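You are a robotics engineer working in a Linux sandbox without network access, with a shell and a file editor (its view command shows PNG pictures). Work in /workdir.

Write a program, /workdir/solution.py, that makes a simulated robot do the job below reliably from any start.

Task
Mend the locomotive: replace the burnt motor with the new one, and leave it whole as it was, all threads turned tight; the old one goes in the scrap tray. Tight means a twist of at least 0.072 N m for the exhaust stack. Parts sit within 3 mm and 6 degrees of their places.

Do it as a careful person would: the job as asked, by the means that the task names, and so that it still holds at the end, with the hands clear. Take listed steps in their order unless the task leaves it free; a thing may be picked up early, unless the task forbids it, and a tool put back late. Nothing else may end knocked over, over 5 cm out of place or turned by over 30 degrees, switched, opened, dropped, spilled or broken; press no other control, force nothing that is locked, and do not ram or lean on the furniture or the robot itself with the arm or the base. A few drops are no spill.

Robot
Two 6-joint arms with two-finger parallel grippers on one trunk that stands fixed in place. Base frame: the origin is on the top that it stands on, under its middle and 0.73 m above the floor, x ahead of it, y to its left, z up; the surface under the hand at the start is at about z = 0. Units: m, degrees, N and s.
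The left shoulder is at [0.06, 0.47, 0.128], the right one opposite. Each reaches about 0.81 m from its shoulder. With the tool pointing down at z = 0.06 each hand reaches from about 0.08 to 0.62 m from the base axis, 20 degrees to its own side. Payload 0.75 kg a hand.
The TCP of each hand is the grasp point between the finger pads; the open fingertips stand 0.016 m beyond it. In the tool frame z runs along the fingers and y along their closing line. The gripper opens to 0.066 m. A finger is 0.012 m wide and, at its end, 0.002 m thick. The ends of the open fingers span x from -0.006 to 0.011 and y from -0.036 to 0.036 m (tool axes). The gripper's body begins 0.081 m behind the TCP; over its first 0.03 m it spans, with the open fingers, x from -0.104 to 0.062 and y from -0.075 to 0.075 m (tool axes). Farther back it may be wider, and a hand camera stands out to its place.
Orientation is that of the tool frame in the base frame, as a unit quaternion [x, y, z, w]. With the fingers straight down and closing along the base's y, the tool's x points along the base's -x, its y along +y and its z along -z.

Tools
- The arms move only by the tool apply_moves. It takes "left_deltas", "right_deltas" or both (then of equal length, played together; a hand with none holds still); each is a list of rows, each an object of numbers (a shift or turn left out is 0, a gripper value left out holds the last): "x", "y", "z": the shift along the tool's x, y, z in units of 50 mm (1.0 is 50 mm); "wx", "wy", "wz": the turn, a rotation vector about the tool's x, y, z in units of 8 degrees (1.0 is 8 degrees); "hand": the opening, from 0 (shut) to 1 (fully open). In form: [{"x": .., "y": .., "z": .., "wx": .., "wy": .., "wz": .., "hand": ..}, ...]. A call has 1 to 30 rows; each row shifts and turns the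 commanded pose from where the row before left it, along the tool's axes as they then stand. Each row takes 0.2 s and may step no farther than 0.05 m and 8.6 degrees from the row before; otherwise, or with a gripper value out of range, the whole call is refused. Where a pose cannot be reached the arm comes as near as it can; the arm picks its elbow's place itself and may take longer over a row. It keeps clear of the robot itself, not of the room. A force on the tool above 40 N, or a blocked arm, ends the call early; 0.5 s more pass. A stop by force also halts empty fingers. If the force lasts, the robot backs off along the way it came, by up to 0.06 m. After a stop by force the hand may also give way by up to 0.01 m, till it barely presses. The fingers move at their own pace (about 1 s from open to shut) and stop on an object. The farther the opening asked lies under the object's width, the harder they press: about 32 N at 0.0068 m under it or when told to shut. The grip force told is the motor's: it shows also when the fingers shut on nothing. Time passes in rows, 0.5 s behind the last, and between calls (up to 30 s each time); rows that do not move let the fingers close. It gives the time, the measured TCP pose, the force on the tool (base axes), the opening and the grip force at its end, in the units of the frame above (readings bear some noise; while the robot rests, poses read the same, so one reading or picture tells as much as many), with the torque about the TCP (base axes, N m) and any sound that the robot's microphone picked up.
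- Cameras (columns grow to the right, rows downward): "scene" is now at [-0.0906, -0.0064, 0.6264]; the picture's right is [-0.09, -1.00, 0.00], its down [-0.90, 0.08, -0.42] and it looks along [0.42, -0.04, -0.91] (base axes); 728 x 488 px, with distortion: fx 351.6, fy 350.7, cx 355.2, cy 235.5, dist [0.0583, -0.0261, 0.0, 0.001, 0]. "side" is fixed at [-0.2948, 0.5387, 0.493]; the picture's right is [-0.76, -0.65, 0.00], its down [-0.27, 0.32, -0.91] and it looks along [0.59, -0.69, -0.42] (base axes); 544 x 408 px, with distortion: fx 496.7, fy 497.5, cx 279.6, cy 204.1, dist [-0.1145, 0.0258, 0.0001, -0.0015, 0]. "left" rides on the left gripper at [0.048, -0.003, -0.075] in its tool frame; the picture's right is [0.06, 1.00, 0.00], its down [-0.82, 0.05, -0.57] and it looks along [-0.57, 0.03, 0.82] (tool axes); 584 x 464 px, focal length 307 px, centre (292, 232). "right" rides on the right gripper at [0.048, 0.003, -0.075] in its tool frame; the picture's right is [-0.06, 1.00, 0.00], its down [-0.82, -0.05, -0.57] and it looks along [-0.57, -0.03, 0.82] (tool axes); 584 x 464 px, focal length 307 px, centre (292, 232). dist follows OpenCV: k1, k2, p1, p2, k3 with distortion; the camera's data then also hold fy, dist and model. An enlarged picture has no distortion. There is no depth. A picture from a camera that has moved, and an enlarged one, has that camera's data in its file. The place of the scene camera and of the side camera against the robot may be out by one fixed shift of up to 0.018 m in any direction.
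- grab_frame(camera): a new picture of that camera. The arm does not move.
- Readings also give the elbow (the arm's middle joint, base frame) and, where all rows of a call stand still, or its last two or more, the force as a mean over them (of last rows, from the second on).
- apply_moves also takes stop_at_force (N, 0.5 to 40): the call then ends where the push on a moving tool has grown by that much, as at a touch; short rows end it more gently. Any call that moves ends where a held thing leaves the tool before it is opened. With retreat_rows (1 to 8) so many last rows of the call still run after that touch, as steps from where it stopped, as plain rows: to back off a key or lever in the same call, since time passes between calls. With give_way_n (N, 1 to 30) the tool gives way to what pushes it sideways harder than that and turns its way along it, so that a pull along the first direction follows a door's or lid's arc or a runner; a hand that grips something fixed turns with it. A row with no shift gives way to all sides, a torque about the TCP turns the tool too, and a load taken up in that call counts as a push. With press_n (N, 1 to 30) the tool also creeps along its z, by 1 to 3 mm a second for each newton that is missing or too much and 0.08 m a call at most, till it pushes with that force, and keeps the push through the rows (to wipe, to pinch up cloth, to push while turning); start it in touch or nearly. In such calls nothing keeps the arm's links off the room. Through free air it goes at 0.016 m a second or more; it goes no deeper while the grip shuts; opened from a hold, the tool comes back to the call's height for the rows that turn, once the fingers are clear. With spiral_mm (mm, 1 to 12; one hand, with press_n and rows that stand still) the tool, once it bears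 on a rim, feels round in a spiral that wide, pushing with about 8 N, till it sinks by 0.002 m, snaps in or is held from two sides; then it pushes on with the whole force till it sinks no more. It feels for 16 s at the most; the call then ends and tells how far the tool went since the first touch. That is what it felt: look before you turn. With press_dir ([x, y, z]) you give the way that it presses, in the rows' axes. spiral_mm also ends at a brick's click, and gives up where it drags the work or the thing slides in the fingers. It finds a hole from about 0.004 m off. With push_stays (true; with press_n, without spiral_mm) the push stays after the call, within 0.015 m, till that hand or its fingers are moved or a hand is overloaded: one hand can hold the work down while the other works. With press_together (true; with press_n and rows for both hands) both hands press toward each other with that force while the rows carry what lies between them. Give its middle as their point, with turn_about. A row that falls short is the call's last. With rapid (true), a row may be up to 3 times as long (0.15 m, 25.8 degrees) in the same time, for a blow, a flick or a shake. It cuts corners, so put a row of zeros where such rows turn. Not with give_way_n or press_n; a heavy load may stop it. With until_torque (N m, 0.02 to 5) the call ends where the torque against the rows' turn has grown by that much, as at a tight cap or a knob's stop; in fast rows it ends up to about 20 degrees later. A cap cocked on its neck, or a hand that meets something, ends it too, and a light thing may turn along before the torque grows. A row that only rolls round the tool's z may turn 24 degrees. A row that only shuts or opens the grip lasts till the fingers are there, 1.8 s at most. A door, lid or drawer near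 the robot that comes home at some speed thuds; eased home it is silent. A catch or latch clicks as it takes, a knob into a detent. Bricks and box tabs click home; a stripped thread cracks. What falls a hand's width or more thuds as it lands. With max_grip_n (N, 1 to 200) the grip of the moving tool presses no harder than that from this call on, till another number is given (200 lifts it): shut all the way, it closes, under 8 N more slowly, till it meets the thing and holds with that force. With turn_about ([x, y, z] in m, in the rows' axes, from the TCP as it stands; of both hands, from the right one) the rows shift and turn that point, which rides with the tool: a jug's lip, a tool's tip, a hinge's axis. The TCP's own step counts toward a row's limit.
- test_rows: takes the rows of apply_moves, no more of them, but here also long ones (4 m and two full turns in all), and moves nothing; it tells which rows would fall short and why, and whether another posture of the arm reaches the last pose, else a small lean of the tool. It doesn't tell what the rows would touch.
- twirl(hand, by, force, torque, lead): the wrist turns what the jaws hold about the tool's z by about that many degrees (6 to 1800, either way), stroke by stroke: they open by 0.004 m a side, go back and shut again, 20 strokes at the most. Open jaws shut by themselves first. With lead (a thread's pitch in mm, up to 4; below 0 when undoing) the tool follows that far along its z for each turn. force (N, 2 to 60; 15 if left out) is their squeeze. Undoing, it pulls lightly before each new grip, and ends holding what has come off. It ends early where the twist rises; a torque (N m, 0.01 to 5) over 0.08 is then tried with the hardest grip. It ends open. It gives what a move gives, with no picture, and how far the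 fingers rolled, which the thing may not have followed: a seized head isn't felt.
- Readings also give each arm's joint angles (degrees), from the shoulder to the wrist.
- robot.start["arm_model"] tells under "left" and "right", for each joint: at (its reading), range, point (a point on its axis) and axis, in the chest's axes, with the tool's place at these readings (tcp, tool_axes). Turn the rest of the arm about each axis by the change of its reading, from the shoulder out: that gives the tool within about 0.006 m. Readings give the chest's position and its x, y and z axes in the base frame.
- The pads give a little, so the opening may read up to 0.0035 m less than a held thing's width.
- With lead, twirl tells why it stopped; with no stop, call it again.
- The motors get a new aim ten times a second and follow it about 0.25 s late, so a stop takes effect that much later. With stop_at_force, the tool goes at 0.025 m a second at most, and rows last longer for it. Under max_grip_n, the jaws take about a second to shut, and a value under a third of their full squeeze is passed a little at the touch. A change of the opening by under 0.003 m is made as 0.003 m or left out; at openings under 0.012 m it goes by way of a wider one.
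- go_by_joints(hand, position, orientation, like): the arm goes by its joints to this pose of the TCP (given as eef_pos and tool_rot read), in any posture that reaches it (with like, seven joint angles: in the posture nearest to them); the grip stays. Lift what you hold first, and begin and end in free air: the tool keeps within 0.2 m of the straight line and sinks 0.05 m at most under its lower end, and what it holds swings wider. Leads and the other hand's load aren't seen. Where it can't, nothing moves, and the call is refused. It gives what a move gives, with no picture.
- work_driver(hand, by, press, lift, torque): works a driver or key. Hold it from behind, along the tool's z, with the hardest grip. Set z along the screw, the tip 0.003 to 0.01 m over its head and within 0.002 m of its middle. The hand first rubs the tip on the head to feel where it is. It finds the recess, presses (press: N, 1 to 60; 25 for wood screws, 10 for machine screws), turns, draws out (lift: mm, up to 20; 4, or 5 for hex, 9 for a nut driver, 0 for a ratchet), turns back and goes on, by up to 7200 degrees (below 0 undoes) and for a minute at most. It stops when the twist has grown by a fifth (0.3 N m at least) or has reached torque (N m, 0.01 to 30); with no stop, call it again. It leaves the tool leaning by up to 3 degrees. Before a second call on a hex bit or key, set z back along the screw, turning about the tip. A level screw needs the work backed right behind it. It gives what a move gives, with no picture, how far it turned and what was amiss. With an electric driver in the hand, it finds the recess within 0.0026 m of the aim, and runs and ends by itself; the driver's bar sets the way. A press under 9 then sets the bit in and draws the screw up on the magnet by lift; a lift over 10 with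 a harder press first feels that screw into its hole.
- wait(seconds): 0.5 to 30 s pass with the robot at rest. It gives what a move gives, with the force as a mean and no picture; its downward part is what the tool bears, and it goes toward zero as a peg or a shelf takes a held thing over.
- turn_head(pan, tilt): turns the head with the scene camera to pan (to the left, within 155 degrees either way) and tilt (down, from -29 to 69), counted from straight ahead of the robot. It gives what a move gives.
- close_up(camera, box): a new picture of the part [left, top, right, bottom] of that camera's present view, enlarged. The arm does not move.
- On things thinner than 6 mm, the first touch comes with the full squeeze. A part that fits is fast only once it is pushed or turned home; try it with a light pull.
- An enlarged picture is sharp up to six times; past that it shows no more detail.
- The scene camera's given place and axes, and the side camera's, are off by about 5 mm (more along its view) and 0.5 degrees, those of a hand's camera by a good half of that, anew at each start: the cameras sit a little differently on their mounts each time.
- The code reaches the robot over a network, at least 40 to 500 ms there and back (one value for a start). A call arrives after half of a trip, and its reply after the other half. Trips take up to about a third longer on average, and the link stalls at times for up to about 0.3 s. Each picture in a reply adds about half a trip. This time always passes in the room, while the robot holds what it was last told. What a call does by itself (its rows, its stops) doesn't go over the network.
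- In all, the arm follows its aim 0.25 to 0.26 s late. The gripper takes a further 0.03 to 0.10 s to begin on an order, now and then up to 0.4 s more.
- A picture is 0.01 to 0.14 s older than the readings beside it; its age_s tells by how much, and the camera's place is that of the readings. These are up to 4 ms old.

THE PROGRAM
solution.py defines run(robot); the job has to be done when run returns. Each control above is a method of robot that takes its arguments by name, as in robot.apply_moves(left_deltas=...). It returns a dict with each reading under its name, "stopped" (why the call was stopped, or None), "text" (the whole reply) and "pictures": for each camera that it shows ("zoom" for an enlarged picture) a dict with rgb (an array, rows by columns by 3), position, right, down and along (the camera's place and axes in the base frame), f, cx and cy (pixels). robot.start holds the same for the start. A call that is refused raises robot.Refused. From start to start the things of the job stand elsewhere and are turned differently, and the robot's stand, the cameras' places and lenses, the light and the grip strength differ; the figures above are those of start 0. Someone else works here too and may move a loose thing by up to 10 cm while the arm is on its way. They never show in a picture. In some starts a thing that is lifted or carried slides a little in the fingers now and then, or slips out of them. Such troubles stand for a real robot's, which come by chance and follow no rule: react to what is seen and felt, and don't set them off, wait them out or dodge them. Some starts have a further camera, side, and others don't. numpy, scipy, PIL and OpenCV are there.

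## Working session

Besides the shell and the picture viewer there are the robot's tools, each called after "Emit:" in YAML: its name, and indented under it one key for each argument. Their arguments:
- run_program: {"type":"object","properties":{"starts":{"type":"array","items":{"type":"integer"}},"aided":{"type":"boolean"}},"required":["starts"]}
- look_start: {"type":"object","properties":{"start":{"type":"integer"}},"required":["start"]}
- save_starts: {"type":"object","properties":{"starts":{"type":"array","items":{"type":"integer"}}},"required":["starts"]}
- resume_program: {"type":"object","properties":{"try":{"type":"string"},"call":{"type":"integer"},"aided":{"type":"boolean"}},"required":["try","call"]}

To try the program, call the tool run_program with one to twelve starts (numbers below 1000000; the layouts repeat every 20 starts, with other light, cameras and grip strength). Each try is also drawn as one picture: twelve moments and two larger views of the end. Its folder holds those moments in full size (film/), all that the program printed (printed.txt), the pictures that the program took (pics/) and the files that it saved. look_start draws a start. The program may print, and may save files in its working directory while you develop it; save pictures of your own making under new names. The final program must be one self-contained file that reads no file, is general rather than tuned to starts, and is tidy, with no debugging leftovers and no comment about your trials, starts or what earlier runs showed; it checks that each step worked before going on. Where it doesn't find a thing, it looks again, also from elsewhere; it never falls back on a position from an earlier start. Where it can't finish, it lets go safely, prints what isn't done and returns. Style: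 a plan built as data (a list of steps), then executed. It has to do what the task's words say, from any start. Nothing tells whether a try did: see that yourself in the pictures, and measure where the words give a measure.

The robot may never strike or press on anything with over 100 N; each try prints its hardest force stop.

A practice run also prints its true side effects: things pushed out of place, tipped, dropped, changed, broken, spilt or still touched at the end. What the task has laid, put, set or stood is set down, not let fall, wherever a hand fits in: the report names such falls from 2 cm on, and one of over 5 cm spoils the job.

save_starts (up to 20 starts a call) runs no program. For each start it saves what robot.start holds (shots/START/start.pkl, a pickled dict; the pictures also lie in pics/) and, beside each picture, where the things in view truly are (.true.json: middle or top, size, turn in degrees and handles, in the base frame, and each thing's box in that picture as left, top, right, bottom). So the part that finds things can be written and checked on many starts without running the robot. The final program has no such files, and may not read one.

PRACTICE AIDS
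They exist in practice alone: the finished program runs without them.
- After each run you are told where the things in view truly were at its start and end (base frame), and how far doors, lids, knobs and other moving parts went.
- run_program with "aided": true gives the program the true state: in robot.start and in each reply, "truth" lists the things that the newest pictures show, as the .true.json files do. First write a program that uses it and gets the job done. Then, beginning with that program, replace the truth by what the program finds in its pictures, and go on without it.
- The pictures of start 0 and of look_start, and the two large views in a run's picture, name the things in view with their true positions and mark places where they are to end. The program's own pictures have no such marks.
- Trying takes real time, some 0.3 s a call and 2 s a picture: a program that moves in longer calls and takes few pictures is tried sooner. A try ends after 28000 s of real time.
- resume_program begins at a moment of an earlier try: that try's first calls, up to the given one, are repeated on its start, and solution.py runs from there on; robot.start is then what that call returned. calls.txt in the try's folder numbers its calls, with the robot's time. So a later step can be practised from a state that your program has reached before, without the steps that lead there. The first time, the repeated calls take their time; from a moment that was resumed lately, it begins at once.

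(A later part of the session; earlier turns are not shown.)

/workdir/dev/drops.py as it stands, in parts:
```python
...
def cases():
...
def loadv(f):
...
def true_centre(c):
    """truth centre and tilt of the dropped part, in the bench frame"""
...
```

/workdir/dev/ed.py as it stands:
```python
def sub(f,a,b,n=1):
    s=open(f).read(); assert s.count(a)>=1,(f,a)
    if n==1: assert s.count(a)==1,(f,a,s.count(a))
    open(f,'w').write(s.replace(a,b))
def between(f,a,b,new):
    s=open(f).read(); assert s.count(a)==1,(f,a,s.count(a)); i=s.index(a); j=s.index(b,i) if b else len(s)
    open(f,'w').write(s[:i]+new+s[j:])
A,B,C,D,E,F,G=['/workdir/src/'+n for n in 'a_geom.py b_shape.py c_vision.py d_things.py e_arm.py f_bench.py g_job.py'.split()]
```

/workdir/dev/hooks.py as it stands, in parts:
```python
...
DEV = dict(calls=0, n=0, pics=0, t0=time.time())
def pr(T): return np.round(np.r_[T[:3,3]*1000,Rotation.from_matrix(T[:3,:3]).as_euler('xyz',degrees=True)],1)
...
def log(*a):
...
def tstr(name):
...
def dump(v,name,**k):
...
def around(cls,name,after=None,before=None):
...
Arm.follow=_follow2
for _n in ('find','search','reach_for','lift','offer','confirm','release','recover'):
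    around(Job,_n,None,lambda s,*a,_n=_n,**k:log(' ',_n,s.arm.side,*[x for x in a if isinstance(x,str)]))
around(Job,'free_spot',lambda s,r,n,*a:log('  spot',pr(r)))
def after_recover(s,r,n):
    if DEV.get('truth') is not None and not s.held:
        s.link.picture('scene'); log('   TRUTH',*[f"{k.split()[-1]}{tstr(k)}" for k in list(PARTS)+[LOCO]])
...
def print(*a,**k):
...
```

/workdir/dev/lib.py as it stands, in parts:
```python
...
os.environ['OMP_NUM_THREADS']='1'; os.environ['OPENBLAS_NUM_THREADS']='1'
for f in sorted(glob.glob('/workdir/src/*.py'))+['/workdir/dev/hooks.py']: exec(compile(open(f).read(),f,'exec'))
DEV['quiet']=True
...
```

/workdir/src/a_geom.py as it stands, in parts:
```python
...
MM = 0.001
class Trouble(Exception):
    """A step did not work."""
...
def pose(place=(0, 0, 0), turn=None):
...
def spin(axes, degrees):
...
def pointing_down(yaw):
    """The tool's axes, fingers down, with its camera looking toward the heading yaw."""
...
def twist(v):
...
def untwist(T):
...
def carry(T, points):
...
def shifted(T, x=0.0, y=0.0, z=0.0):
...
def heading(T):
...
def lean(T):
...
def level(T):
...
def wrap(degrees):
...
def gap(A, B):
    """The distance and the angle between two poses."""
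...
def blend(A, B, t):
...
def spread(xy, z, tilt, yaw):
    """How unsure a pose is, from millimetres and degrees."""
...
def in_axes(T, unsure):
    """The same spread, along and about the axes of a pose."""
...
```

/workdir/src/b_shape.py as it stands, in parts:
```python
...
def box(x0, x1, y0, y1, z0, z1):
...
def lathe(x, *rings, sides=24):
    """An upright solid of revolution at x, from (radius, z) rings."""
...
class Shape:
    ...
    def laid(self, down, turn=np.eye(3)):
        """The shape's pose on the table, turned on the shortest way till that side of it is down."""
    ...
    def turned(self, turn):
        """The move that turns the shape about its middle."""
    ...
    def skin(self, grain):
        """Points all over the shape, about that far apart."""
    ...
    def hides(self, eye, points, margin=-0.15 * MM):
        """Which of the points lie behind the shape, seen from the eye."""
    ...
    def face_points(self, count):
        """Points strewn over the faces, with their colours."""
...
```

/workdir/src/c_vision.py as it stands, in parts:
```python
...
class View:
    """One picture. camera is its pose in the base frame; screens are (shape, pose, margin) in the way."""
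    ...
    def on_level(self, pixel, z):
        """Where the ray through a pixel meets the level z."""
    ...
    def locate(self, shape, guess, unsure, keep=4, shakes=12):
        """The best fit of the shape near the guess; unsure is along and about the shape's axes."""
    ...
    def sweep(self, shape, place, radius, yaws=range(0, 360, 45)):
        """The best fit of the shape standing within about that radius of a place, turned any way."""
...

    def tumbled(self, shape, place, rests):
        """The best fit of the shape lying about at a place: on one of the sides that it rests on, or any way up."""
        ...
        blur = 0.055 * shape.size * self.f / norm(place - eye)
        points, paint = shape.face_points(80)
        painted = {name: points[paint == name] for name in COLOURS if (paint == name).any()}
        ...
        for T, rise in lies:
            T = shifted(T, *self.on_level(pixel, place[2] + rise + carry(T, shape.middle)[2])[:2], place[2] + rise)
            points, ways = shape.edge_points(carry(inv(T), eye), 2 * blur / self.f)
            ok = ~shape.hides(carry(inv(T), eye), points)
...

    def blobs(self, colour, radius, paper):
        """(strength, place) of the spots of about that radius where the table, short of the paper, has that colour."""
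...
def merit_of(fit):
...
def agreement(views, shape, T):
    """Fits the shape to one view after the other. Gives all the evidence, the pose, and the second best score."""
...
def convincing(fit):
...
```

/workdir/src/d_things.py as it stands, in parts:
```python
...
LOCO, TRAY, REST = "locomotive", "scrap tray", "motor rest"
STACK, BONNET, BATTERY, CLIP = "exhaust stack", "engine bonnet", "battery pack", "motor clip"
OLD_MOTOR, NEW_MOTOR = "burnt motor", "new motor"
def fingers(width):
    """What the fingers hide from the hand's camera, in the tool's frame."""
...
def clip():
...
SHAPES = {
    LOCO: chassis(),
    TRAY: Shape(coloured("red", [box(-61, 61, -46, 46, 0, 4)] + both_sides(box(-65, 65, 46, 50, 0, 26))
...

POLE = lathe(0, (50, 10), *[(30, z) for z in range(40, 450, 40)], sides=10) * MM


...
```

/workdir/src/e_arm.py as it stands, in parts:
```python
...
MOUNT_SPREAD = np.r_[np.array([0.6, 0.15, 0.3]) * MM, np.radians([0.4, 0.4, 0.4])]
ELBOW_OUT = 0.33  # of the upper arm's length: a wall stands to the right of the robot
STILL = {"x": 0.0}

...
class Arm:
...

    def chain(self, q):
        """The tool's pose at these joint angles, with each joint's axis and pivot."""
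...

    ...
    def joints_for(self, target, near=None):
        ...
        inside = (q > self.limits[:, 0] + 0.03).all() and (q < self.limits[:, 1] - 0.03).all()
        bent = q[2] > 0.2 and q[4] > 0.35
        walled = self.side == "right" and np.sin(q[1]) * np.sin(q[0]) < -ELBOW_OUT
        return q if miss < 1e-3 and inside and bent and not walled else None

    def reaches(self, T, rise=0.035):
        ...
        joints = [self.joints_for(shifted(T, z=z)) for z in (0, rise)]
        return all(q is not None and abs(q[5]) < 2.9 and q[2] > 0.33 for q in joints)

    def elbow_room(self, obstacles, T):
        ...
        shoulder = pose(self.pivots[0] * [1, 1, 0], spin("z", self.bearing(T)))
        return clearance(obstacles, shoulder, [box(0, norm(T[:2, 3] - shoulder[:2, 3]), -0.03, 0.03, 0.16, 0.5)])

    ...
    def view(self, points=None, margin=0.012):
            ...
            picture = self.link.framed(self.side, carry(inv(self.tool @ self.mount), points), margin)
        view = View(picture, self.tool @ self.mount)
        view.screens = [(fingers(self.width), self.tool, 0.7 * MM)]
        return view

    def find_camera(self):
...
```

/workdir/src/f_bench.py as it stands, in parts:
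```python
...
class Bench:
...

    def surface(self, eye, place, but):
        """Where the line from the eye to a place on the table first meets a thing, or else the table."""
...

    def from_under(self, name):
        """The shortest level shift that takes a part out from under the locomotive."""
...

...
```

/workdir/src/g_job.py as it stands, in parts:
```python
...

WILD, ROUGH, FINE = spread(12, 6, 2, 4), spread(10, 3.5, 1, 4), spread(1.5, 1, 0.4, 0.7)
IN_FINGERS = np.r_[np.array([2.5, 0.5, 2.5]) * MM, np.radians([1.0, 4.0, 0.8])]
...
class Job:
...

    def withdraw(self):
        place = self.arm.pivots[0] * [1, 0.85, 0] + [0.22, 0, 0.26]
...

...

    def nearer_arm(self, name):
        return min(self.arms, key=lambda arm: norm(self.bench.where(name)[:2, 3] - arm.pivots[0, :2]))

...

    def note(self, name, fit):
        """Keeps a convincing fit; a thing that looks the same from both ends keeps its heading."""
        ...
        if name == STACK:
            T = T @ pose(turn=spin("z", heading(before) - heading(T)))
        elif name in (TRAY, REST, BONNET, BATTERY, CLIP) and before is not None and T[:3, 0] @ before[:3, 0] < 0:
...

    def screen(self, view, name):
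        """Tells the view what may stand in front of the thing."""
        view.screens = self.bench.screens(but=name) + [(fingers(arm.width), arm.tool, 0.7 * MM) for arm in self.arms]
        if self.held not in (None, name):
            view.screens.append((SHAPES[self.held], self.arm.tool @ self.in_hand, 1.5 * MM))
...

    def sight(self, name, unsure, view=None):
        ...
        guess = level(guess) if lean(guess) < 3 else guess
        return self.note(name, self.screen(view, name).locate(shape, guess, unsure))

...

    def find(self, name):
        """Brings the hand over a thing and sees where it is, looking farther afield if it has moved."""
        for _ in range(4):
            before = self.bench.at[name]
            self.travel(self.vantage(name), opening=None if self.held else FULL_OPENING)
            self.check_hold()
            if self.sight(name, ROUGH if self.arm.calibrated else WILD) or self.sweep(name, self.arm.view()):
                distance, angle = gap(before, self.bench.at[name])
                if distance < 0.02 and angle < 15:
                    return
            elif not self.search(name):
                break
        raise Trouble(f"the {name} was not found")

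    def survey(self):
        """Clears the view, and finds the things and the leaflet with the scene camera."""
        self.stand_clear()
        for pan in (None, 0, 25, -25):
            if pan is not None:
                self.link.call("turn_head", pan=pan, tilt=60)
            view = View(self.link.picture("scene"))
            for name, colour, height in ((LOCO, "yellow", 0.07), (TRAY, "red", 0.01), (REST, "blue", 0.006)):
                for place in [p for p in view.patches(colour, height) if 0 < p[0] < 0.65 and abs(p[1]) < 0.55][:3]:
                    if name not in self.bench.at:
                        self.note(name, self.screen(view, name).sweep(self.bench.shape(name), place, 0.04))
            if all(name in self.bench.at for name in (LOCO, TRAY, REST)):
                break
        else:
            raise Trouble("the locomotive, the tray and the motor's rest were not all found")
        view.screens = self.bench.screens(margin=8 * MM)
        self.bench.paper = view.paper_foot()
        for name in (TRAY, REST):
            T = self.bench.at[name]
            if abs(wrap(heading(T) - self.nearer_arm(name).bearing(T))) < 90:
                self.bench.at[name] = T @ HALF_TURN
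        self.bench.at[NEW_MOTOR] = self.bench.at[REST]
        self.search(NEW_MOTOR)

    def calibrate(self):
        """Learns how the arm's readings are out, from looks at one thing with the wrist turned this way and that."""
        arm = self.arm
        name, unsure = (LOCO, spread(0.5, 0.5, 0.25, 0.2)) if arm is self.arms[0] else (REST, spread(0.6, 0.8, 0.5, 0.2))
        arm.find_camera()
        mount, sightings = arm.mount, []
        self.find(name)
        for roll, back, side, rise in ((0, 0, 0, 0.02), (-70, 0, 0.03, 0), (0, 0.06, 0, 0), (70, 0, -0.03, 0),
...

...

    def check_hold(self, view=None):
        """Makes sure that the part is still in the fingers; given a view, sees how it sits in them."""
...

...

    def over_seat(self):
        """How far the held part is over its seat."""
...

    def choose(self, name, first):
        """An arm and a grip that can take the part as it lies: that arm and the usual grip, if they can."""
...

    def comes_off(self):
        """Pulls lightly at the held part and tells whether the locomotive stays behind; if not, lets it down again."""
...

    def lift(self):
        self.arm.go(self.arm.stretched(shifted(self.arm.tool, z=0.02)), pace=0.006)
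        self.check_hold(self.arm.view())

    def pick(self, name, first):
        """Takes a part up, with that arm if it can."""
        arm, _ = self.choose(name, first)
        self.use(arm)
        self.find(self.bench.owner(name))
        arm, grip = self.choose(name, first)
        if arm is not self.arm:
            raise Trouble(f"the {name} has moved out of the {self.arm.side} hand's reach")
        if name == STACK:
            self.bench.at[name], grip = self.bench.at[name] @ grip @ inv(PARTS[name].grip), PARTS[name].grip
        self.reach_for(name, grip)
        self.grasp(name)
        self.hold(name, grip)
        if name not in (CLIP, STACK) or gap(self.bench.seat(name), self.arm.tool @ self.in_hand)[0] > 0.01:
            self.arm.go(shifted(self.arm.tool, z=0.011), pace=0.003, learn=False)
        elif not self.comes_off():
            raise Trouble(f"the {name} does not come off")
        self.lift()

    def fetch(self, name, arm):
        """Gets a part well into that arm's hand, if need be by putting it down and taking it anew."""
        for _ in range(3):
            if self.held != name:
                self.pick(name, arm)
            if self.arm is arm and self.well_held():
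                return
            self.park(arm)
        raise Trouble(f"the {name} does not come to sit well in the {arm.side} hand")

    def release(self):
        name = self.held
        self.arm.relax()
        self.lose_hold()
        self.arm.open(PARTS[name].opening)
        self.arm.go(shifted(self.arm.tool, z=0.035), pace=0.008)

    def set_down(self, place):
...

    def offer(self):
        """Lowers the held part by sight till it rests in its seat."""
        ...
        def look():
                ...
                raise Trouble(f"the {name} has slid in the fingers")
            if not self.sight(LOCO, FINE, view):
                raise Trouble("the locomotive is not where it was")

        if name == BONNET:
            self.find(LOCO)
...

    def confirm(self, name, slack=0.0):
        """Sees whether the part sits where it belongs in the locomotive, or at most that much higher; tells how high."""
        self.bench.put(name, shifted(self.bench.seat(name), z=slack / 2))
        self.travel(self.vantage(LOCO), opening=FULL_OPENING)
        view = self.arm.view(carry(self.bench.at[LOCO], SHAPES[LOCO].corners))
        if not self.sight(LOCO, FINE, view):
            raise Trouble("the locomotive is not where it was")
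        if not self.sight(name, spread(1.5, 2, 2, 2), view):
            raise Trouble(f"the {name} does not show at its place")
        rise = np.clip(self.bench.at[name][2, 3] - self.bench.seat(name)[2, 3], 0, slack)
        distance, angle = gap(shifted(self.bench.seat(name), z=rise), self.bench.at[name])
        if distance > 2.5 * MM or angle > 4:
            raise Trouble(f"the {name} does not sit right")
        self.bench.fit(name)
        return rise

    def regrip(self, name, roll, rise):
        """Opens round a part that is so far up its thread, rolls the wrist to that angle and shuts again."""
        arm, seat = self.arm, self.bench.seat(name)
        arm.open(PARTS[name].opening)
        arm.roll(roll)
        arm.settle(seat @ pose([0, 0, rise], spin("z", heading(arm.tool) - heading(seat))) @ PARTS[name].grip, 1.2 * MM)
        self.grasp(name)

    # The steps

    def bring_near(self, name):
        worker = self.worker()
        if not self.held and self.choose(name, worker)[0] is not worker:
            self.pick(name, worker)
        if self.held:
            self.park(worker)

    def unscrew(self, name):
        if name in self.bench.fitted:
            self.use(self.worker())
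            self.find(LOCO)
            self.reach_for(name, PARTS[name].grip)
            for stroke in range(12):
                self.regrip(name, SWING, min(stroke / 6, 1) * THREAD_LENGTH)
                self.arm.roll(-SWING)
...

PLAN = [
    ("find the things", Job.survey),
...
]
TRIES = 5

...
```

```bash
cd /workdir/dev; python3 - <<'E_'
from ed import *
# arm
sub(E,'''        bent = q[2] > 0.2 and q[4] > 0.35
        walled = self.side == "right" and np.sin(q[1]) * np.sin(q[0]) < -ELBOW_OUT
        return q if miss < 1e-3 and inside and bent and not walled else None
''','''        return q if miss < 1e-3 and inside and q[2] > 0.2 and q[4] > 0.3 and self.elbow_out(q) < 0.108 else None

    def elbow_out(self, q):
        """How far the elbow stands out toward the wall on the robot's right."""
        return -UPPER_ARM * np.sin(q[1]) * np.sin(q[0]) * (self.side == "right")
''')
sub(E,"ELBOW_OUT = 0.33  # of the upper arm's length: a wall stands to the right of the robot\n","UPPER_ARM = 0.3\n")
sub(E,"        return all(q is not None and abs(q[5]) < 2.9 and q[2] > 0.33 for q in joints)",
"        return all(q is not None and abs(q[5]) < 2.9 and q[2] > 0.33 and 0.45 < q[4] < 2.1 and self.elbow_out(q) < 0.098\n                   for q in joints)")
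sub(E,'''    def chain(self, q):''','''    def span(self, T):
        return norm(T[:2, 3] - self.pivots[0, :2])

    def chain(self, q):''')
sub(E,"[box(0, norm(T[:2, 3] - shoulder[:2, 3]), -0.03, 0.03, 0.16, 0.5)]","[box(0, self.span(T), -0.03, 0.03, 0.16, 0.5)]")
# vision
between(C,'    def tumbled(self','        points, paint = shape.face_points(80)','''    def tumbled(self, shape, guess, rests):
        """The best fit of the shape lying about where the guess does: on a side that it rests on, or any way up."""
        rng, eye, place = np.random.default_rng(0), self.camera[:3, 3], carry(guess, shape.middle)
        blur, floor = 0.055 * shape.size * self.f / norm(place - eye), carry(guess, shape.corners)[:, 2].min()
''')
sub(C,"            T = shifted(T, *self.on_level(pixel, place[2] + rise + carry(T, shape.middle)[2])[:2], place[2] + rise)\n","            T = shifted(T, *place[:2], floor + rise)\n")
sub(D,'''POLE = lathe(0, (50, 10), *[(30, z) for z in range(40, 450, 40)], sides=10) * MM
''','''POLE = lathe(0, (50, 15), *[(30, z) for z in range(40, 450, 40)], sides=16) * MM
''')

between(G,'WILD, ROUGH, FINE =','    def withdraw(self):','''WILD, ROUGH, FAIR, FINE = spread(12, 6, 2, 4), spread(10, 3.5, 1, 4), spread(4, 4, 3, 3), spread(1.5, 1, 0.4, 0.7)
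IN_FINGERS = np.r_[np.array([2.5, 0.5, 2.5]) * MM, np.radians([1.0, 4.0, 0.8])]
SLID = IN_FINGERS * [3, 1, 3, 1, 4, 1]
VANTAGE = {LOCO: (0.03, 0.18), TRAY: (0.04, 0.16), REST: (0.02, 0.14), BONNET: (0.01, 0.13)}
REACH = (0.21, 0.59)
FARTHEST = 0.69
SWING = 150
STROKE_LEAD = 0.8 * MM


class Job:
    def __init__(self, robot):
        self.link, self.bench = Link(robot), Bench()
        self.arms = [Arm(self.link, side) for side in ("right", "left")]
        self.arm, self.held, self.in_hand, self.width = self.arms[0], None, None, None

    # Moving about

    def bulk(self):
        """The room that the hand takes with what it holds, in the tool's frame."""
        if self.held:
            return hand_boxes(self.arm.width) + [carry(self.in_hand, SHAPES[self.held].corners)]
        return hand_boxes(FULL_OPENING)

    def roomy(self, T):
        return self.arm.joints_for(T) is not None and clearance(self.bench.obstacles(), T, self.bulk()) > 0.012

    def travel(self, target, opening=None):
        """Up, over whatever stands between, and down; a part is carried slowly and no higher than it takes."""
        floor, pace = (0.035, 0.015) if self.held else (0.07, 0.03)
        margin = 0.009 if self.held and self.arm is self.arms[0] else 0.022
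        here, things, bulk, height = self.arm.tool, self.bench.things(4 * MM), self.bulk(), 0.0
        for T in [here] + self.arm.line(self.arm.q, target, 0.008):
            A = shifted(T, z=max(0, height - T[2, 3]))
            while lowest(A, bulk) < floor or clearance(things, A, bulk) < margin:
                A = shifted(A, z=5 * MM)
                height = A[2, 3]
        over = [self.arm.stretched(shifted(T, z=height - T[2, 3])) for T in (here, target) if T[2, 3] < height]
        self.arm.go(*over, target, pace=pace, opening=opening)

''')
between(G,'    def nearer_arm(self, name):','    def note(','''    def nearer_arm(self, T):
        return min(self.arms, key=lambda arm: arm.span(T))

    def worker(self):
        """The arm that reaches every seat of the locomotive."""
        for arm in self.arms:
            if all(arm.reaches(self.bench.seat(name) @ part.grip.pose) for name, part in PARTS.items()):
                return arm
        raise Trouble("neither hand reaches all of the locomotive")

    # Finding things

''')
sub(G,'spin("z", heading(before) - heading(T)))','spin("z", -heading(inv(before) @ T)))')
sub(G,"locate(shape, guess, unsure))","locate(shape, guess, in_axes(guess, unsure)))")
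between(G,'    def find(self, name):','    def survey(self):','''    def find(self, name):
        """Brings the hand over a thing and sees where it is, looking farther afield if it has moved."""
        for _ in range(0 if name in self.bench.astray else 4):
            before = self.bench.at[name]
            self.travel(self.vantage(name), opening=None if self.held else FULL_OPENING)
            self.check_hold()
            if self.sight(name, ROUGH if self.arm.calibrated else WILD) or self.sweep(name, self.arm.view()):
                distance, angle = gap(before, self.bench.at[name])
                if distance < 0.02 and angle < 15:
                    return
            elif not self.search(name):
                break
        if name not in PARTS or not self.hunt(name):
            raise Trouble(f"the {name} was not found")

    def views_of(self, name, T, height, radius):
        """Pictures of the place where a part may lie at T, from three sides that give a clear view."""
        if self.arm.span(T) > FARTHEST:
            self.use(self.nearer_arm(T))
        arm, probe = self.arm, carry(T, SHAPES[name].skin(SHAPES[name].size / 5))
        stands, headings = [], []
        for yaw, z in product(range(0, 360, 30), (height, height + 0.04)):
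            A = arm.stretched(pose(probe.mean(0), spin("z", yaw)) @ pose([0.013 - 0.47 * z, 0, z], pointing_down(0)))
            if self.roomy(A):
                hidden = self.bench.hidden((A @ arm.mount)[:3, 3], probe, name).mean()
                stands.append((hidden + 2 * z + 0.3 * abs(wrap(yaw - arm.bearing(T))) / 180, yaw, A))
        for _ in stands[:3]:
            _, yaw, A = min(stands, key=lambda s: s[0] + sum(max(0, 1 - abs(wrap(s[1] - yaw)) / 100) for yaw in headings))
            headings.append(yaw)
            self.travel(A, opening=FULL_OPENING)
            yield self.screen(arm.view(probe, radius), name)

    def spots(self, name, views):
        """Poses of a part where its colour shows in the views: the likeliest, by their strength and nearness."""
        shape, (colour, radius), last, found = SHAPES[name], LOOSE[name].spot, self.bench.at[name][:3, 3], []
        for view in views:
            eye = view.camera[:3, 3]
            view.screens = self.bench.lookalikes(colour, name) + view.screens[-len(self.arms):]
            for strength, place in sorted(view.blobs(colour, radius, self.bench.paper), key=first)[-5:]:
                foot = self.bench.surface(eye, place, name)
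                place = foot + (eye - foot) * shape.middle[2] / (eye - foot)[2]
                found.append((-strength / (1 + (norm((place - last)[:2]) / 0.25) ** 2),
                              shifted(shape.laid(-Z), *place[:2], foot[2])))
        return [T for _, T in sorted(found, key=first)[:8]]

    def leads(self, name):
        """Where to look for a lost part: where it was, where the hand's camera sees its colour, on the deck, farther off."""
        yield self.bench.at[name]
        yield from self.spots(name, self.views_of(name, self.bench.at[name], 0.21, 0.5))
        yield self.bench.seat(name)
        for x in (-0.015, 0.06):
            yield self.bench.seat(name) @ pose([x, 0, 0] - PARTS[name].seat[:3, 3] * X)
        self.stand_clear()
        yield from self.spots(name, [self.screen(View(self.link.picture("scene")), name)])

    def study(self, name, lead):
        """Looks closely at one place. Tells how well the part fits there, and how it then lies."""
        shape, rests = SHAPES[name], [side for _, *sides in LOOSE[name].rests for side in sides]
        views, T, score = [], lead, 0.0
        for view in self.views_of(name, lead, 0.08 + 0.6 * shape.size, 0.5 * shape.size):
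            views.append(view)
            rival = view.tumbled(shape, T if score > 0.6 else lead, rests).pose
            _, T, score = max((agreement(views, shape, A) for A in (T, rival)), key=first)
        if score > 0.45:
            turns = [shape.turned(spin("xz", turn)) for turn in product(range(0, 360, 30), (0, 180))]
            _, T, score = max((agreement(views, shape, T @ turn) for turn in turns), key=first)
        return score, T

    def hunt(self, name):
        """Finds a part that has gone astray, however it lies; the more places are tried, the less it takes to convince."""
        self.bench.lose(name)
        places, best = [], (0.0, None)
        for lead in self.leads(name):
            if all(norm(lead[:3, 3] - place) > 0.2 * SHAPES[name].size for place in places):
                places.append(lead[:3, 3])
                best = max(best, self.study(name, lead), key=first)
                if best[0] > max(0.8 - 0.03 * len(places), 0.58):
                    self.bench.put(name, best[1])
                    return True
        return False

''')
sub(G,"self.nearer_arm(name).bearing(T)","self.nearer_arm(T).bearing(T)")
sub(G,'''        arm = self.arm
        name, unsure = (LOCO, spread(0.5, 0.5, 0.25, 0.2)) if arm is self.arms[0] else (REST, spread(0.6, 0.8, 0.5, 0.2))
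''','''        arm = self.arm
        marks = (LOCO, REST, TRAY) if arm is self.arms[0] else (REST, LOCO, TRAY)
        name = min(marks, key=lambda name: max(arm.span(self.bench.at[name]), REACH[1]))
        unsure = spread(0.5, 0.5, 0.25, 0.2) if name == LOCO else spread(0.6, 0.8, 0.5, 0.2)
''')
between(G,'    def check_hold(self, view=None):','    def over_seat(self):','''    def gripping(self):
        return self.arm.width > self.width - 5 * MM

    def check_hold(self, view=None):
        """Makes sure that the part is still in the fingers; given a view, sees how it sits in them."""
        name = self.held
        if name and not self.gripping():
            raise Trouble(f"the {name} slipped out of the fingers")
        if name and view:
            self.screen(view, name)
            near, far = (view.locate(SHAPES[name], self.arm.tool @ self.in_hand, in_axes(self.in_hand, unsure))
                         for unsure in (IN_FINGERS, SLID))
            fit = far if merit_of(far) > merit_of(near) + 0.05 else near
            if convincing(fit):
                self.in_hand = inv(self.arm.tool) @ fit.pose
            elif near.length > 0.6:
                self.bench.astray.add(name)
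                raise Trouble(f"the {name} does not show in the fingers")

    def well_held(self):
        part = PARTS[self.held]
        return (abs(untwist(self.in_hand @ part.grip.pose)) < part.leeway).all()

    def hold(self, name, grip):
        """Notes that the fingers have the part; they square it across their closing line."""
        seen = untwist(inv(grip.pose) @ inv(self.bench.where(name)) @ self.arm.tool)
        self.held, self.in_hand, self.width = name, inv(grip.pose @ twist(seen * [1, 0, 1, 0, 1, 0])), grip.width
        self.bench.take(name)

''')
between(G,'    def choose(self, name, first):','    def comes_off(self):','''    def choose(self, name, rather):
        """The best way to take a part as it lies: the arm (that one, if it can), the part's pose and the grip."""
        T, owner = self.bench.where(name), self.bench.owner(name)
        fine = self.bench.things(2.5 * MM, owner)
        obstacles = np.vstack([fine[norm(fine - T[:3, 3], axis=1) < 0.09], self.bench.obstacles(but=owner)])
        obstacles, least, best = obstacles[obstacles[:, 2] > 0.012], np.inf, None
        for cost, lie, grip in ways_to_take(name, T):
            if cost >= least:
                break
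            at = lie @ grip.pose
            out = way_out(at, carry(lie, SHAPES[name].corners))
            cost += tightness(min(hand(grip.width).distance(carry(inv(shifted(at, *shift)), obstacles))
                                  for shift in (0 * out, 0.3 * out, 0.6 * out, out, out + 0.04 * Z)))
            for arm in self.arms:
                total = cost + 1.5 * (arm is not rather)
                if total < least and arm.span(T) < FARTHEST and arm.reaches(at) and arm.elbow_room(obstacles, at) > 0:
                    least, best = total, (arm, lie, grip)
        if best is None:
            raise Trouble(f"neither hand can get at the {name}")
        return best

    def reach_for(self, name, grip):
        """Brings the open fingers to the part's sides."""
        owner, astray = self.bench.owner(name), name in self.bench.astray
        for _ in range(3):
            T = self.bench.where(name)
            self.travel(shifted(T @ grip.pose, *way_out(T @ grip.pose, carry(T, SHAPES[name].corners))), opening_for(grip.width))
            if not self.sight(owner, FAIR if astray else FINE) and not astray:
                raise Trouble(f"the {owner} is not where it was")
            if gap(T, self.bench.where(name))[0] < 4 * MM:
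                break
        self.arm.go(self.bench.where(name) @ grip.pose, pace=0.005)
        self.arm.settle(self.bench.where(name) @ grip.pose, (0.5 if name == STACK else 0.9) * MM)

    def grasp(self, name, width):
        self.arm.shut(PARTS[name].squeeze)
        if abs(self.arm.width + 1 * MM - width) > 3 * MM:
            self.bench.lose(name)
            raise Trouble(f"the fingers did not close on the {name}")

''')
between(G,'    def lift(self):','    def offer(self):','''    def lift(self):
        self.arm.go(self.arm.stretched(shifted(self.arm.tool, z=0.02)), pace=0.006)
        self.bench.astray.discard(self.held)
        self.check_hold(self.arm.view())

    def pick(self, name, rather):
        """Takes a part up, with that arm if it can."""
        arm = self.arm if name in self.bench.astray else self.choose(name, rather)[0]
        for _ in self.arms:
            self.use(arm)
            self.find(self.bench.owner(name))
            arm, lie, grip = self.choose(name, rather)
            if arm is self.arm:
                break
        else:
            raise Trouble(f"the {name} has moved out of the {self.arm.side} hand's reach")
        if name not in self.bench.fitted:
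            self.bench.put(name, lie)
        self.reach_for(name, grip)
        self.grasp(name, grip.width)
        aside = self.bench.from_under(name)
        self.hold(name, grip)
        if aside.any():
            arm.go(shifted(arm.tool, *aside + 2 * MM * Z), pace=0.003, learn=False)
        if name not in (CLIP, STACK) or gap(self.bench.seat(name), arm.tool @ self.in_hand)[0] > 0.01:
            arm.go(shifted(arm.tool, z=0.011), pace=0.003, learn=False)
        elif not self.comes_off():
            raise Trouble(f"the {name} does not come off")
        self.lift()

    def fetch(self, name, arm=None):
        """Gets a part well into a hand (that arm's, if one is named), if need be by putting it down and taking it anew."""
        for _ in range(6):
            self.pick(name, arm or self.arm)
            if arm in (None, self.arm) and self.well_held():
                return
            self.park(arm or self.arm)
        raise Trouble(f"the {name} does not come to sit well in the hand")

    def release(self):
        arm, name, self.held = self.arm, self.held, None
        arm.relax()
        self.bench.put(name, arm.tool @ self.in_hand)
        arm.open(opening_for(self.width))
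        arm.go(shifted(arm.tool, *way_out(arm.tool, carry(self.bench.at[name], SHAPES[name].corners))), pace=0.008)

    def set_down(self, place):
        T, corners = self.arm.stretched(shifted(place @ inv(self.in_hand), z=0.009)), [SHAPES[self.held].corners]
        self.travel(shifted(T, z=lowest(place, corners) + 0.009 - lowest(T @ self.in_hand, corners)))
        self.check_hold()
        self.arm.lower(0.03)
        self.release()

    def free_spot(self, corners, hands):
        """A clear place on the table, near at hand, for a part with these corners and for each (arm, tool pose) at it."""
        obstacles, here, boxes, spots = self.bench.obstacles(), self.arm.tool, hand_boxes(opening_for(self.width)), []
        (_, giving), (taker, _) = hands
        for x, y in product(np.arange(0.02, 0.55, 0.015), np.arange(-0.44, 0.45, 0.015)):
            spans = [arm.span(pose([x, y, 0])) for arm, _ in hands]
            if REACH[0] < min(spans) and max(spans) < REACH[1]:
                cost = norm([x, y] - here[:2, 3]) + 3 * max(0, max(spans) - 0.48)
                spots += [(cost + 0.0005 * abs(wrap(yaw + heading(giving) - heading(here))), x, y, yaw)
                          for yaw in range(0, 360, 30)]

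        def rooms(T):
            yield clearance(obstacles, T, [corners]) - 0.008
            for arm, tool in hands:
                yield clearance(obstacles, T @ tool, boxes)
                yield arm.elbow_room(obstacles, T)
            high = [shifted(A, z=0.17 - A[2, 3]) for A in (here, T @ giving)]
            for t in (0.5, 0.75, 1):
                yield clearance(obstacles, blend(*high, t), boxes)
            yield REACH[1] + 0.008 - taker.span(T)
            yield float(all(arm.reaches(T @ tool) for arm, tool in hands))

        best, most = None, 0.008
        for _, x, y, yaw in sorted(spots):
            T = pose([x, y, 0], spin("z", yaw))
            if all(room > most for room in rooms(T)):
                best, most = T, min(rooms(T))
                if most > 0.027:
                    break
        if best is None:
            raise Trouble(f"there is no room to put the {self.held} down")
        return best

    def park(self, taker):
        """Puts the held part on the table, as near to upright as the grip allows, where that arm can take it again."""
        name, grip = self.held, Grip(inv(self.in_hand), self.width)
        _, lie, rest = best_rest(name, grip)
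        _, twin, again = (ways_to_take(name, rest) or [(0, lie, grip)])[0]
        spot = self.free_spot(carry(rest, SHAPES[name].corners), [(self.arm, lie @ grip.pose), (taker, twin @ again.pose)])
        self.set_down(spot @ lie)
        if lean(lie) > 3:
            self.bench.put(name, spot @ rest)
            self.bench.lose(name)

''')
sub(G,'''            if not self.sight(LOCO, FINE, view):
                raise Trouble("the locomotive is not where it was")

        if name == BONNET:''','''            if not self.sight(LOCO, FINE, view) and name != BONNET:
                raise Trouble("the locomotive is not where it was")

        if name == BONNET:''')
between(G,'    def confirm(self, name, slack=0.0):','PLAN = [','''    def confirm(self, name, slack=0.0):
        """Sees whether the part sits where it belongs in the locomotive, or at most that much higher; tells how high."""
        self.bench.put(name, shifted(self.bench.seat(name), z=slack / 2))
        self.bench.lose(name)
        self.travel(self.vantage(LOCO), opening=FULL_OPENING)
        view = self.arm.view(carry(self.bench.at[LOCO], SHAPES[LOCO].corners))
        if not self.sight(LOCO, FINE, view):
            raise Trouble("the locomotive is not where it was")
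        if not self.sight(name, spread(1.5, 2, 2, 2), view):
            raise Trouble(f"the {name} does not show at its place")
        rise = np.clip(self.bench.at[name][2, 3] - self.bench.seat(name)[2, 3], 0, slack)
        distance, angle = gap(shifted(self.bench.seat(name), z=rise), self.bench.at[name])
        if distance > 2.5 * MM or angle > 4:
            raise Trouble(f"the {name} does not sit right")
        self.bench.fit(name)
        return rise

    def regrip(self, name, roll, rise):
        """Opens round a part that is so far up its thread, rolls the wrist to that angle and shuts again."""
        arm, seat, grip = self.arm, self.bench.seat(name), PARTS[name].grip
        arm.open(opening_for(grip.width))
        arm.roll(roll)
        arm.settle(seat @ pose([0, 0, rise], spin("z", heading(arm.tool) - heading(seat) + 180 - heading(grip.pose) - 180)) @ grip.pose, 1.2 * MM)
        self.grasp(name, grip.width)

    def make_ready(self, name):
        """Fits again what belongs under a part, if that has had to come out."""
        for below in BUILD[:BUILD.index(name)]:
            if below not in self.bench.fitted:
                self.fit(below)

    # The steps

    def bring_near(self, name):
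        worker = self.worker()
        if self.choose(name, worker)[0] is not worker:
            self.pick(name, worker)
            self.park(worker)

    def unscrew(self, name):
        if name not in self.bench.fitted:
            return
        grip = PARTS[name].grip
        self.use(self.worker())
        self.find(LOCO)
        self.reach_for(name, grip)
        for stroke in range(12):
            self.regrip(name, SWING, min(stroke / 6, 1) * THREAD_LENGTH)
            self.arm.roll(-SWING)
            if stroke >= 6:
                self.bench.put(name, self.arm.tool @ inv(grip.pose))
                self.hold(name, grip)
                if self.comes_off():
                    break
        else:
            raise Trouble(f"the {name} does not come off")
        self.lift()
        self.park(self.arm)

    def lay_aside(self, name):
        if name in self.bench.fitted:
            self.pick(name, self.worker())
            self.park(self.arm)

    def scrap(self, name):
        def berth():
            return level(self.bench.at[TRAY]) @ pose([0.007, 0, 0.004])

        over = berth() @ PARTS[name].grip.pose
        self.fetch(name, next((arm for arm in self.arms if arm.reaches(over)), self.nearer_arm(over)))
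        self.travel(self.arm.stretched(shifted(berth() @ inv(self.in_hand), z=0.045)))
        if not self.sight(TRAY, WILD):
            self.find(TRAY)
        self.set_down(berth())
        self.find(name)
        if (abs(carry(inv(berth()) @ self.bench.at[name], SHAPES[name].middle) - SHAPES[name].middle) > [0.03, 0.025, 0.008]).any():
            raise Trouble(f"the {name} does not lie in the tray")
        self.bench.astray.discard(name)

    def fit(self, name):
        self.make_ready(name)
        self.fetch(name, self.worker())
        self.link.snapped = False
        self.offer()
        home = name != CLIP or self.arm.press(34)
        self.release()
        if not home:
            self.bench.lose(name)
            raise Trouble(f"the {name} does not snap home")
        self.confirm(name)

    def screw_on(self, name):
        if name not in self.bench.fitted:
            self.make_ready(name)
            self.fetch(name, self.worker())
            self.offer()
            self.release()
        arm, grip, idle = self.arm, PARTS[name].grip, [0.03]
        rise = self.confirm(name, THREAD_LENGTH)
        self.reach_for(name, Grip(shifted(grip.pose, z=rise), grip.width))
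        for stroke in range(12):
            self.regrip(name, -SWING, max(rise - stroke * STROKE_LEAD, 0))
            if not arm.roll(SWING - 25, step=11, until_torque=0.05):
                idle.append(arm["torque"][2])
            elif arm.wring(np.median(idle) + 0.1):
                break
        else:
            raise Trouble(f"the {name} does not come tight")
        arm.open(opening_for(grip.width))
        self.confirm(name)

    def stand_clear(self):
        for self.arm in self.arms[::-1]:
            self.withdraw()

    # When something goes wrong

    def empty_hand(self):
        """Notes a part that has slipped out, puts down one that is still held, and opens the fingers."""
        arm, name = self.arm, self.held
        arm.call("wait", seconds=1)
        if name and not self.gripping():
            arm.shut(PARTS[name].squeeze)
            self.bench.astray.add(name)
            self.width = arm.width
            if arm.width < 2 * MM:
                place = carry(arm.tool @ self.in_hand, SHAPES[name].middle)
                foot = self.bench.surface(place, place * [1, 1, 0], name)
                self.bench.put(name, shifted(SHAPES[name].laid(-Z, self.arm.tool[:3, :3] @ self.in_hand[:3, :3]), *foot))
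                self.held = None
        if self.held:
            self.park(arm)
        else:
            arm.relax()
            arm.open(min(FULL_OPENING, arm.width + 0.014))

    def recover(self):
        """Empties the hand, stands each part that has gone astray on the table again, and checks the locomotive."""
        self.empty_hand()
        if self.arm is self.arms[0] and self.arm.calibrated:
            self.find(LOCO)
        for name in sorted(self.bench.astray):
            self.fetch(name)
            self.park(self.arm)
        if self.bench.fitted and STACK not in self.bench.fitted:
            self.use(self.worker())
            self.confirm(self.bench.fitted[-1])

    def give_up(self):
        """Puts down what is held and takes the hands away, as far as that can be done."""
        for action in (self.empty_hand, self.stand_clear):
            try:
                action()
            except Trouble as trouble:
                print(f"While stopping, {trouble}.")


''')
sub(G,' - heading(seat) + 180 - heading(grip.pose) - 180))',' - heading(seat)))')
sub(G,'TRIES = 5','TRIES = 8')
between(F,'    def surface(self, eye, place, but):','    def from_under(','''    def hidden(self, eye, points, but):
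        return np.any([shape.hides(carry(inv(T), eye), carry(inv(T), points)) for shape, T, _ in self.screens(but)], axis=0)

    def surface(self, eye, place, but):
        """Where the line from the eye to a place on the table first meets a thing, or else the table."""
        ray = place + np.outer(np.linspace(1, 0, 200), eye - place)
        return ray[max(0, np.sum(~self.hidden(eye, ray, but)) - 1)]

''')
E_
grep -n "lose_hold\|\.opening\|\.grip\b" ../src/*.py hooks.py
```

```text
../src/d_things.py:199:    shape, usual = SHAPES[name], PARTS[name].grip
../src/g_job.py:62:            if all(arm.reaches(self.bench.seat(name) @ part.grip.pose) for name, part in PARTS.items()):
../src/g_job.py:273:        return (abs(untwist(self.in_hand @ part.grip.pose)) < part.leeway).all()
../src/g_job.py:491:        arm, seat, grip = self.arm, self.bench.seat(name), PARTS[name].grip
../src/g_job.py:514:        grip = PARTS[name].grip
../src/g_job.py:540:        over = berth() @ PARTS[name].grip.pose
../src/g_job.py:569:        arm, grip, idle = self.arm, PARTS[name].grip, [0.03]
hooks.py:124:around(Job,'well_held',lambda s,r,n:r or log('   NOT well held',pr(s.in_hand@PARTS[s.held].grip)))
```

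```bash
cd /workdir/dev; python3 - <<'E_'
from ed import *
sub(G,'''        if self.bench.fitted and STACK not in self.bench.fitted:''','''        if NEW_MOTOR in self.bench.fitted and STACK not in self.bench.fitted:''')
sub(G,'''    def screen(self, view, name):
        """Tells the view what may stand in front of the thing."""
        view.screens = self.bench.screens(but=name) + [(fingers(arm.width), arm.tool, 0.7 * MM) for arm in self.arms]
''','''    def screen(self, view, name):
        """Tells the view what may stand in front of the thing."""
        view.screens = self.bench.screens(but=name) + [arm.screen() for arm in self.arms]
''')
sub(G,"view.screens[-len(self.arms):]","[arm.screen() for arm in self.arms]")
sub(G,'[self.screen(View(self.link.picture("scene")), name)]','[View(self.link.picture("scene"))]')
sub(E,'''        view = View(picture, self.tool @ self.mount)
        view.screens = [(fingers(self.width), self.tool, 0.7 * MM)]
        return view
''','''        return View(picture, self.tool @ self.mount)

    def screen(self):
        return fingers(self.width), self.tool, 0.7 * MM
''')
H='/workdir/dev/hooks.py'
sub(H,"PARTS[s.held].grip)))","PARTS[s.held].grip.pose)))")
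sub(H,"around(Job,'free_spot',","""def dn(T): return (-T[2,:3]).round(2)
def after_choose(s,r,n,name,rather):
    arm,lie,grip=r; log('  choose',name,arm.side,'w',round(grip.width*1000),'pt',(carry(grip.pose,PADS[:3,3])*1000).round(),'tool down',dn(lie@grip.pose),'part down',dn(lie),'rest',dn(best_rest(name,grip)[2]),'usual' if grip is PARTS[name].grip else '')
around(Job,'choose',after_choose)
_study=Job.study
def _study2(self,name,lead):
    DEV['quiet']=True; DEV['views']=[]; t=time.process_time()
    try: r=_study(self,name,lead)
    finally: DEV['quiet']=False
    DEV['st']=DEV.get('st',0)+1
    log(f"  H{DEV['st']:02d} study {name} lead",pr(lead)[:3],f'score {r[0]:.2f} mid',(carry(r[1],SHAPES[name].middle)*1000).round(),'down',dn(r[1]),tstr(name),f'{time.process_time()-t:.0f}s')
    for k,v in enumerate(DEV['views']): dump(v,f"H{DEV['st']:02d}_{k}",shape=(SHAPES[name].solids,SHAPES[name].lines),guess=lead,unsure=FAIR,fit=(r[1],r[0],0,0),name_=name,truth=DEV.get('truth'),bench=copy.deepcopy(vars(self.bench)))
    return r
Job.study=_study2
_views=Job.views_of
def _views2(self,name,T,height,radius):
    for v in _views(self,name,T,height,radius):
        DEV.setdefault('views',[]).append(v)
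        if radius>0.3:
            DEV['ov']=DEV.get('ov',0)+1; dump(v,f"O{DEV['ov']:02d}",shape=(SHAPES[name].solids,SHAPES[name].lines),guess=T,unsure=FAIR,fit=(T,0,0,0),name_=name,truth=DEV.get('truth'),bench=copy.deepcopy(vars(self.bench))); log(f"  O{DEV['ov']:02d}",tstr(name))
        yield v
Job.views_of=_views2
around(Job,'spots',lambda s,r,n,*a:log('  spots',*[pr(T)[:3].round() for T in r]))
around(Job,'free_spot',""")
sub(H,"('find','search','reach_for','lift','offer','confirm','release','recover')","('find','search','hunt','reach_for','lift','offer','confirm','release','recover','park')")
sub(H,"    if DEV.get('truth') is not None and not s.held:","    if DEV.get('truth') is not None and not s.held and 0:")
E_
cat > t41.py <<'E'
from drops import *
import sys
res={}
for i,c in enumerate(cases()):
    if i%2!=int(sys.argv[1]): continue
    tc=true_centre(c); ws=[loadv(f) for f in sorted(glob.glob(c+'_*w.pkl'))]; zs=[loadv(f) for f in sorted(glob.glob(c+'_*z.pkl'))]
    name=ws[0].name; bench=ws[0].bench; shape=SHAPES[name]; last=ws[0].d['last']
    if tc[0][2]<-0.1: continue
    bench.put(name,last)
    job=Job.__new__(Job); job.bench=bench
    class A:
        def __init__(s,k): s.k=k
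        def screen(s): return cur[0].fing[s.k]
    job.arms=[A(0),A(1)]; cur=[None]
    def gen(vs):
        for v in vs: cur[0]=v; yield v
    t=time.process_time(); leads=job.spots(name,gen(ws)); t1=time.process_time()-t
    d=[norm(carry(T,shape.middle)-tc[0]) for T in leads]; k=next((j for j,x in enumerate(d) if x<0.45*shape.size),None)
    lead=leads[k] if k is not None else shifted(shape.laid(-Z),tc[0][0]+0.008,tc[0][1],0.038*(tc[0][2]>0.045 and name!=BONNET))
    job.views_of=lambda *a: iter(zs)
    t=time.process_time(); score,T=job.study(name,lead); res[c]=T
    print(c[23:],name.split()[-1],tc[1],f'rank {k}/{len(leads)} d{d[k]*1000 if k is not None else -1:.0f} {t1:.0f}s | s{score:.2f} d{norm(carry(T,shape.middle)-tc[0])*1000:.0f} low{lowest(T,[shape.corners])*1000:.0f} t{lean(T):.0f} {time.process_time()-t:.0f}s',flush=True)
pickle.dump(res,open(f'/tmp/st{sys.argv[1]}.pkl','wb'))
E
(timeout 570 python3 t41.py 0 > /tmp/a0.txt 2>&1 &) ; timeout 570 python3 t41.py 1 > /tmp/a1.txt 2>&1; sleep 3; cat /tmp/a0.txt /tmp/a1.txt
```

```text
0/D01 motor 180 rank 1/8 d16 0s | s0.77 d3 low2 t1 34s
0/D03 pack 0 rank 0/2 d9 0s | s0.96 d2 low1 t1 23s
11/D02 motor 0 rank 0/6 d26 0s | s0.82 d3 low1 t0 32s
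11/D04 pack 0 rank 0/3 d3 0s | s0.99 d2 low1 t0 35s
11/D06 stack 0 rank 0/8 d8 0s | s0.92 d1 low0 t0 25s
16/D02 motor 68 rank 0/8 d22 0s | s0.80 d1 low0 t64 32s
16/D04 pack 0 rank 0/3 d7 0s | s0.97 d1 low0 t0 40s
19/D01 motor 0 rank 1/8 d21 0s | s0.81 d2 low1 t180 41s
19/D03 clip 180 rank 0/8 d3 0s | s0.74 d2 low-3 t178 56s
19/D05 bonnet 180 rank 0/8 d49 0s | s0.95 d1 low-1 t180 37s
2/D01 motor 53 rank 0/8 d14 0s | s0.83 d1 low0 t54 36s
2/D03 clip 180 rank 0/8 d2 0s | s0.70 d1 low-0 t178 51s
7/D01 motor 0 rank 0/8 d21 0s | s0.79 d2 low1 t178 42s
7/D03 pack 90 rank 0/3 d15 0s | s0.88 d1 low-2 t99 49s
0/D02 clip 143 rank 0/8 d14 0s | s0.70 d4 low2 t143 45s
0/D04 bonnet 144 rank 0/7 d43 0s | s0.95 d2 low-2 t145 35s
11/D01 motor 112 rank 0/8 d21 0s | s0.84 d2 low-1 t66 33s
11/D03 clip 180 rank 0/8 d12 0s | s0.76 d3 low-1 t178 44s
11/D05 bonnet 90 rank 0/5 d36 0s | s0.96 d2 low-0 t91 34s
16/D01 motor 180 rank 0/8 d12 0s | s0.77 d0 low-0 t1 31s
16/D03 clip 180 rank 5/8 d19 0s | s0.83 d4 low2 t178 51s
16/D05 bonnet 180 rank 0/4 d41 0s | s0.94 d2 low-0 t180 49s
19/D02 motor 180 rank 0/8 d26 0s | s0.79 d1 low0 t0 43s
19/D04 pack 0 rank 0/3 d2 0s | s0.99 d1 low-0 t0 39s
19/D06 stack 90 rank 1/8 d18 0s | s0.79 d1 low-1 t93 30s
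2/D02 motor 52 rank 0/7 d27 0s | s0.85 d2 low39 t128 40s
2/D04 pack 90 rank 0/2 d22 0s | s0.94 d2 low0 t90 35s
7/D02 motor 0 rank 0/3 d29 0s | s0.85 d1 low0 t179 41s
```

```bash
cd /workdir/dev; cat /tmp/a0.txt | tail -3; ls /tmp/st*.pkl; cat > t42.py <<'E'
from drops import *
import sys
res={}
for i,c in enumerate(cases()):
    if i%2!=int(sys.argv[1]): continue
    tc=true_centre(c); zs=[loadv(f) for f in sorted(glob.glob(c+'_*z.pkl'))][:2]
    name=zs[0].name; shape=SHAPES[name]
    if tc[0][2]<-0.1: continue
    rests=[side for _, *sides in LOOSE[name].rests for side in sides]
    lead=shifted(shape.laid(-Z),tc[0][0],tc[0][1],0.038*(tc[0][2]>0.045 and name!=BONNET))
    _,T,s=max((agreement(zs,shape,v.tumbled(shape,lead,rests).pose) for v in zs),key=first)
    turns=[shape.turned(spin('xz',t)) for t in product((0,90,180,270),(0,180))]
    _,T,s=max((agreement(zs,shape,T@t) for t in turns),key=first)
    res[c]=T; print(c[23:],name,tc[1],round(s,2),round(lean(T)),flush=True)
    pickle.dump(res,open(f'/tmp/st{sys.argv[1]}.pkl','wb'))
E
(timeout 570 python3 t42.py 0 > /tmp/a0.txt 2>&1 &) ; timeout 570 python3 t42.py 1 > /tmp/a1.txt 2>&1; sleep 20; tail -n 3 /tmp/a0.txt /tmp/a1.txt; ls ../shots | head -30
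```

```text
2/D03 clip 180 rank 0/8 d2 0s | s0.70 d1 low-0 t178 51s
7/D01 motor 0 rank 0/8 d21 0s | s0.79 d2 low1 t178 42s
7/D03 pack 90 rank 0/3 d15 0s | s0.88 d1 low-2 t99 49s
==> /tmp/a0.txt <==
7/D03 battery pack 90 0.78 91
7/D05 exhaust stack 82 0.77 82
8/D02 engine bonnet 176 0.94 177

==> /tmp/a1.txt <==
7/D02 new motor 0 0.85 179
7/D04 engine bonnet 90 0.64 83
8/D01 burnt motor 53 0.0 128
0
1
10
11
12
13
14
15
16
17
18
19
2
3
4
5
6
7
8
9ls: cannot access '/tmp/st*.pkl': No such file or directory
```

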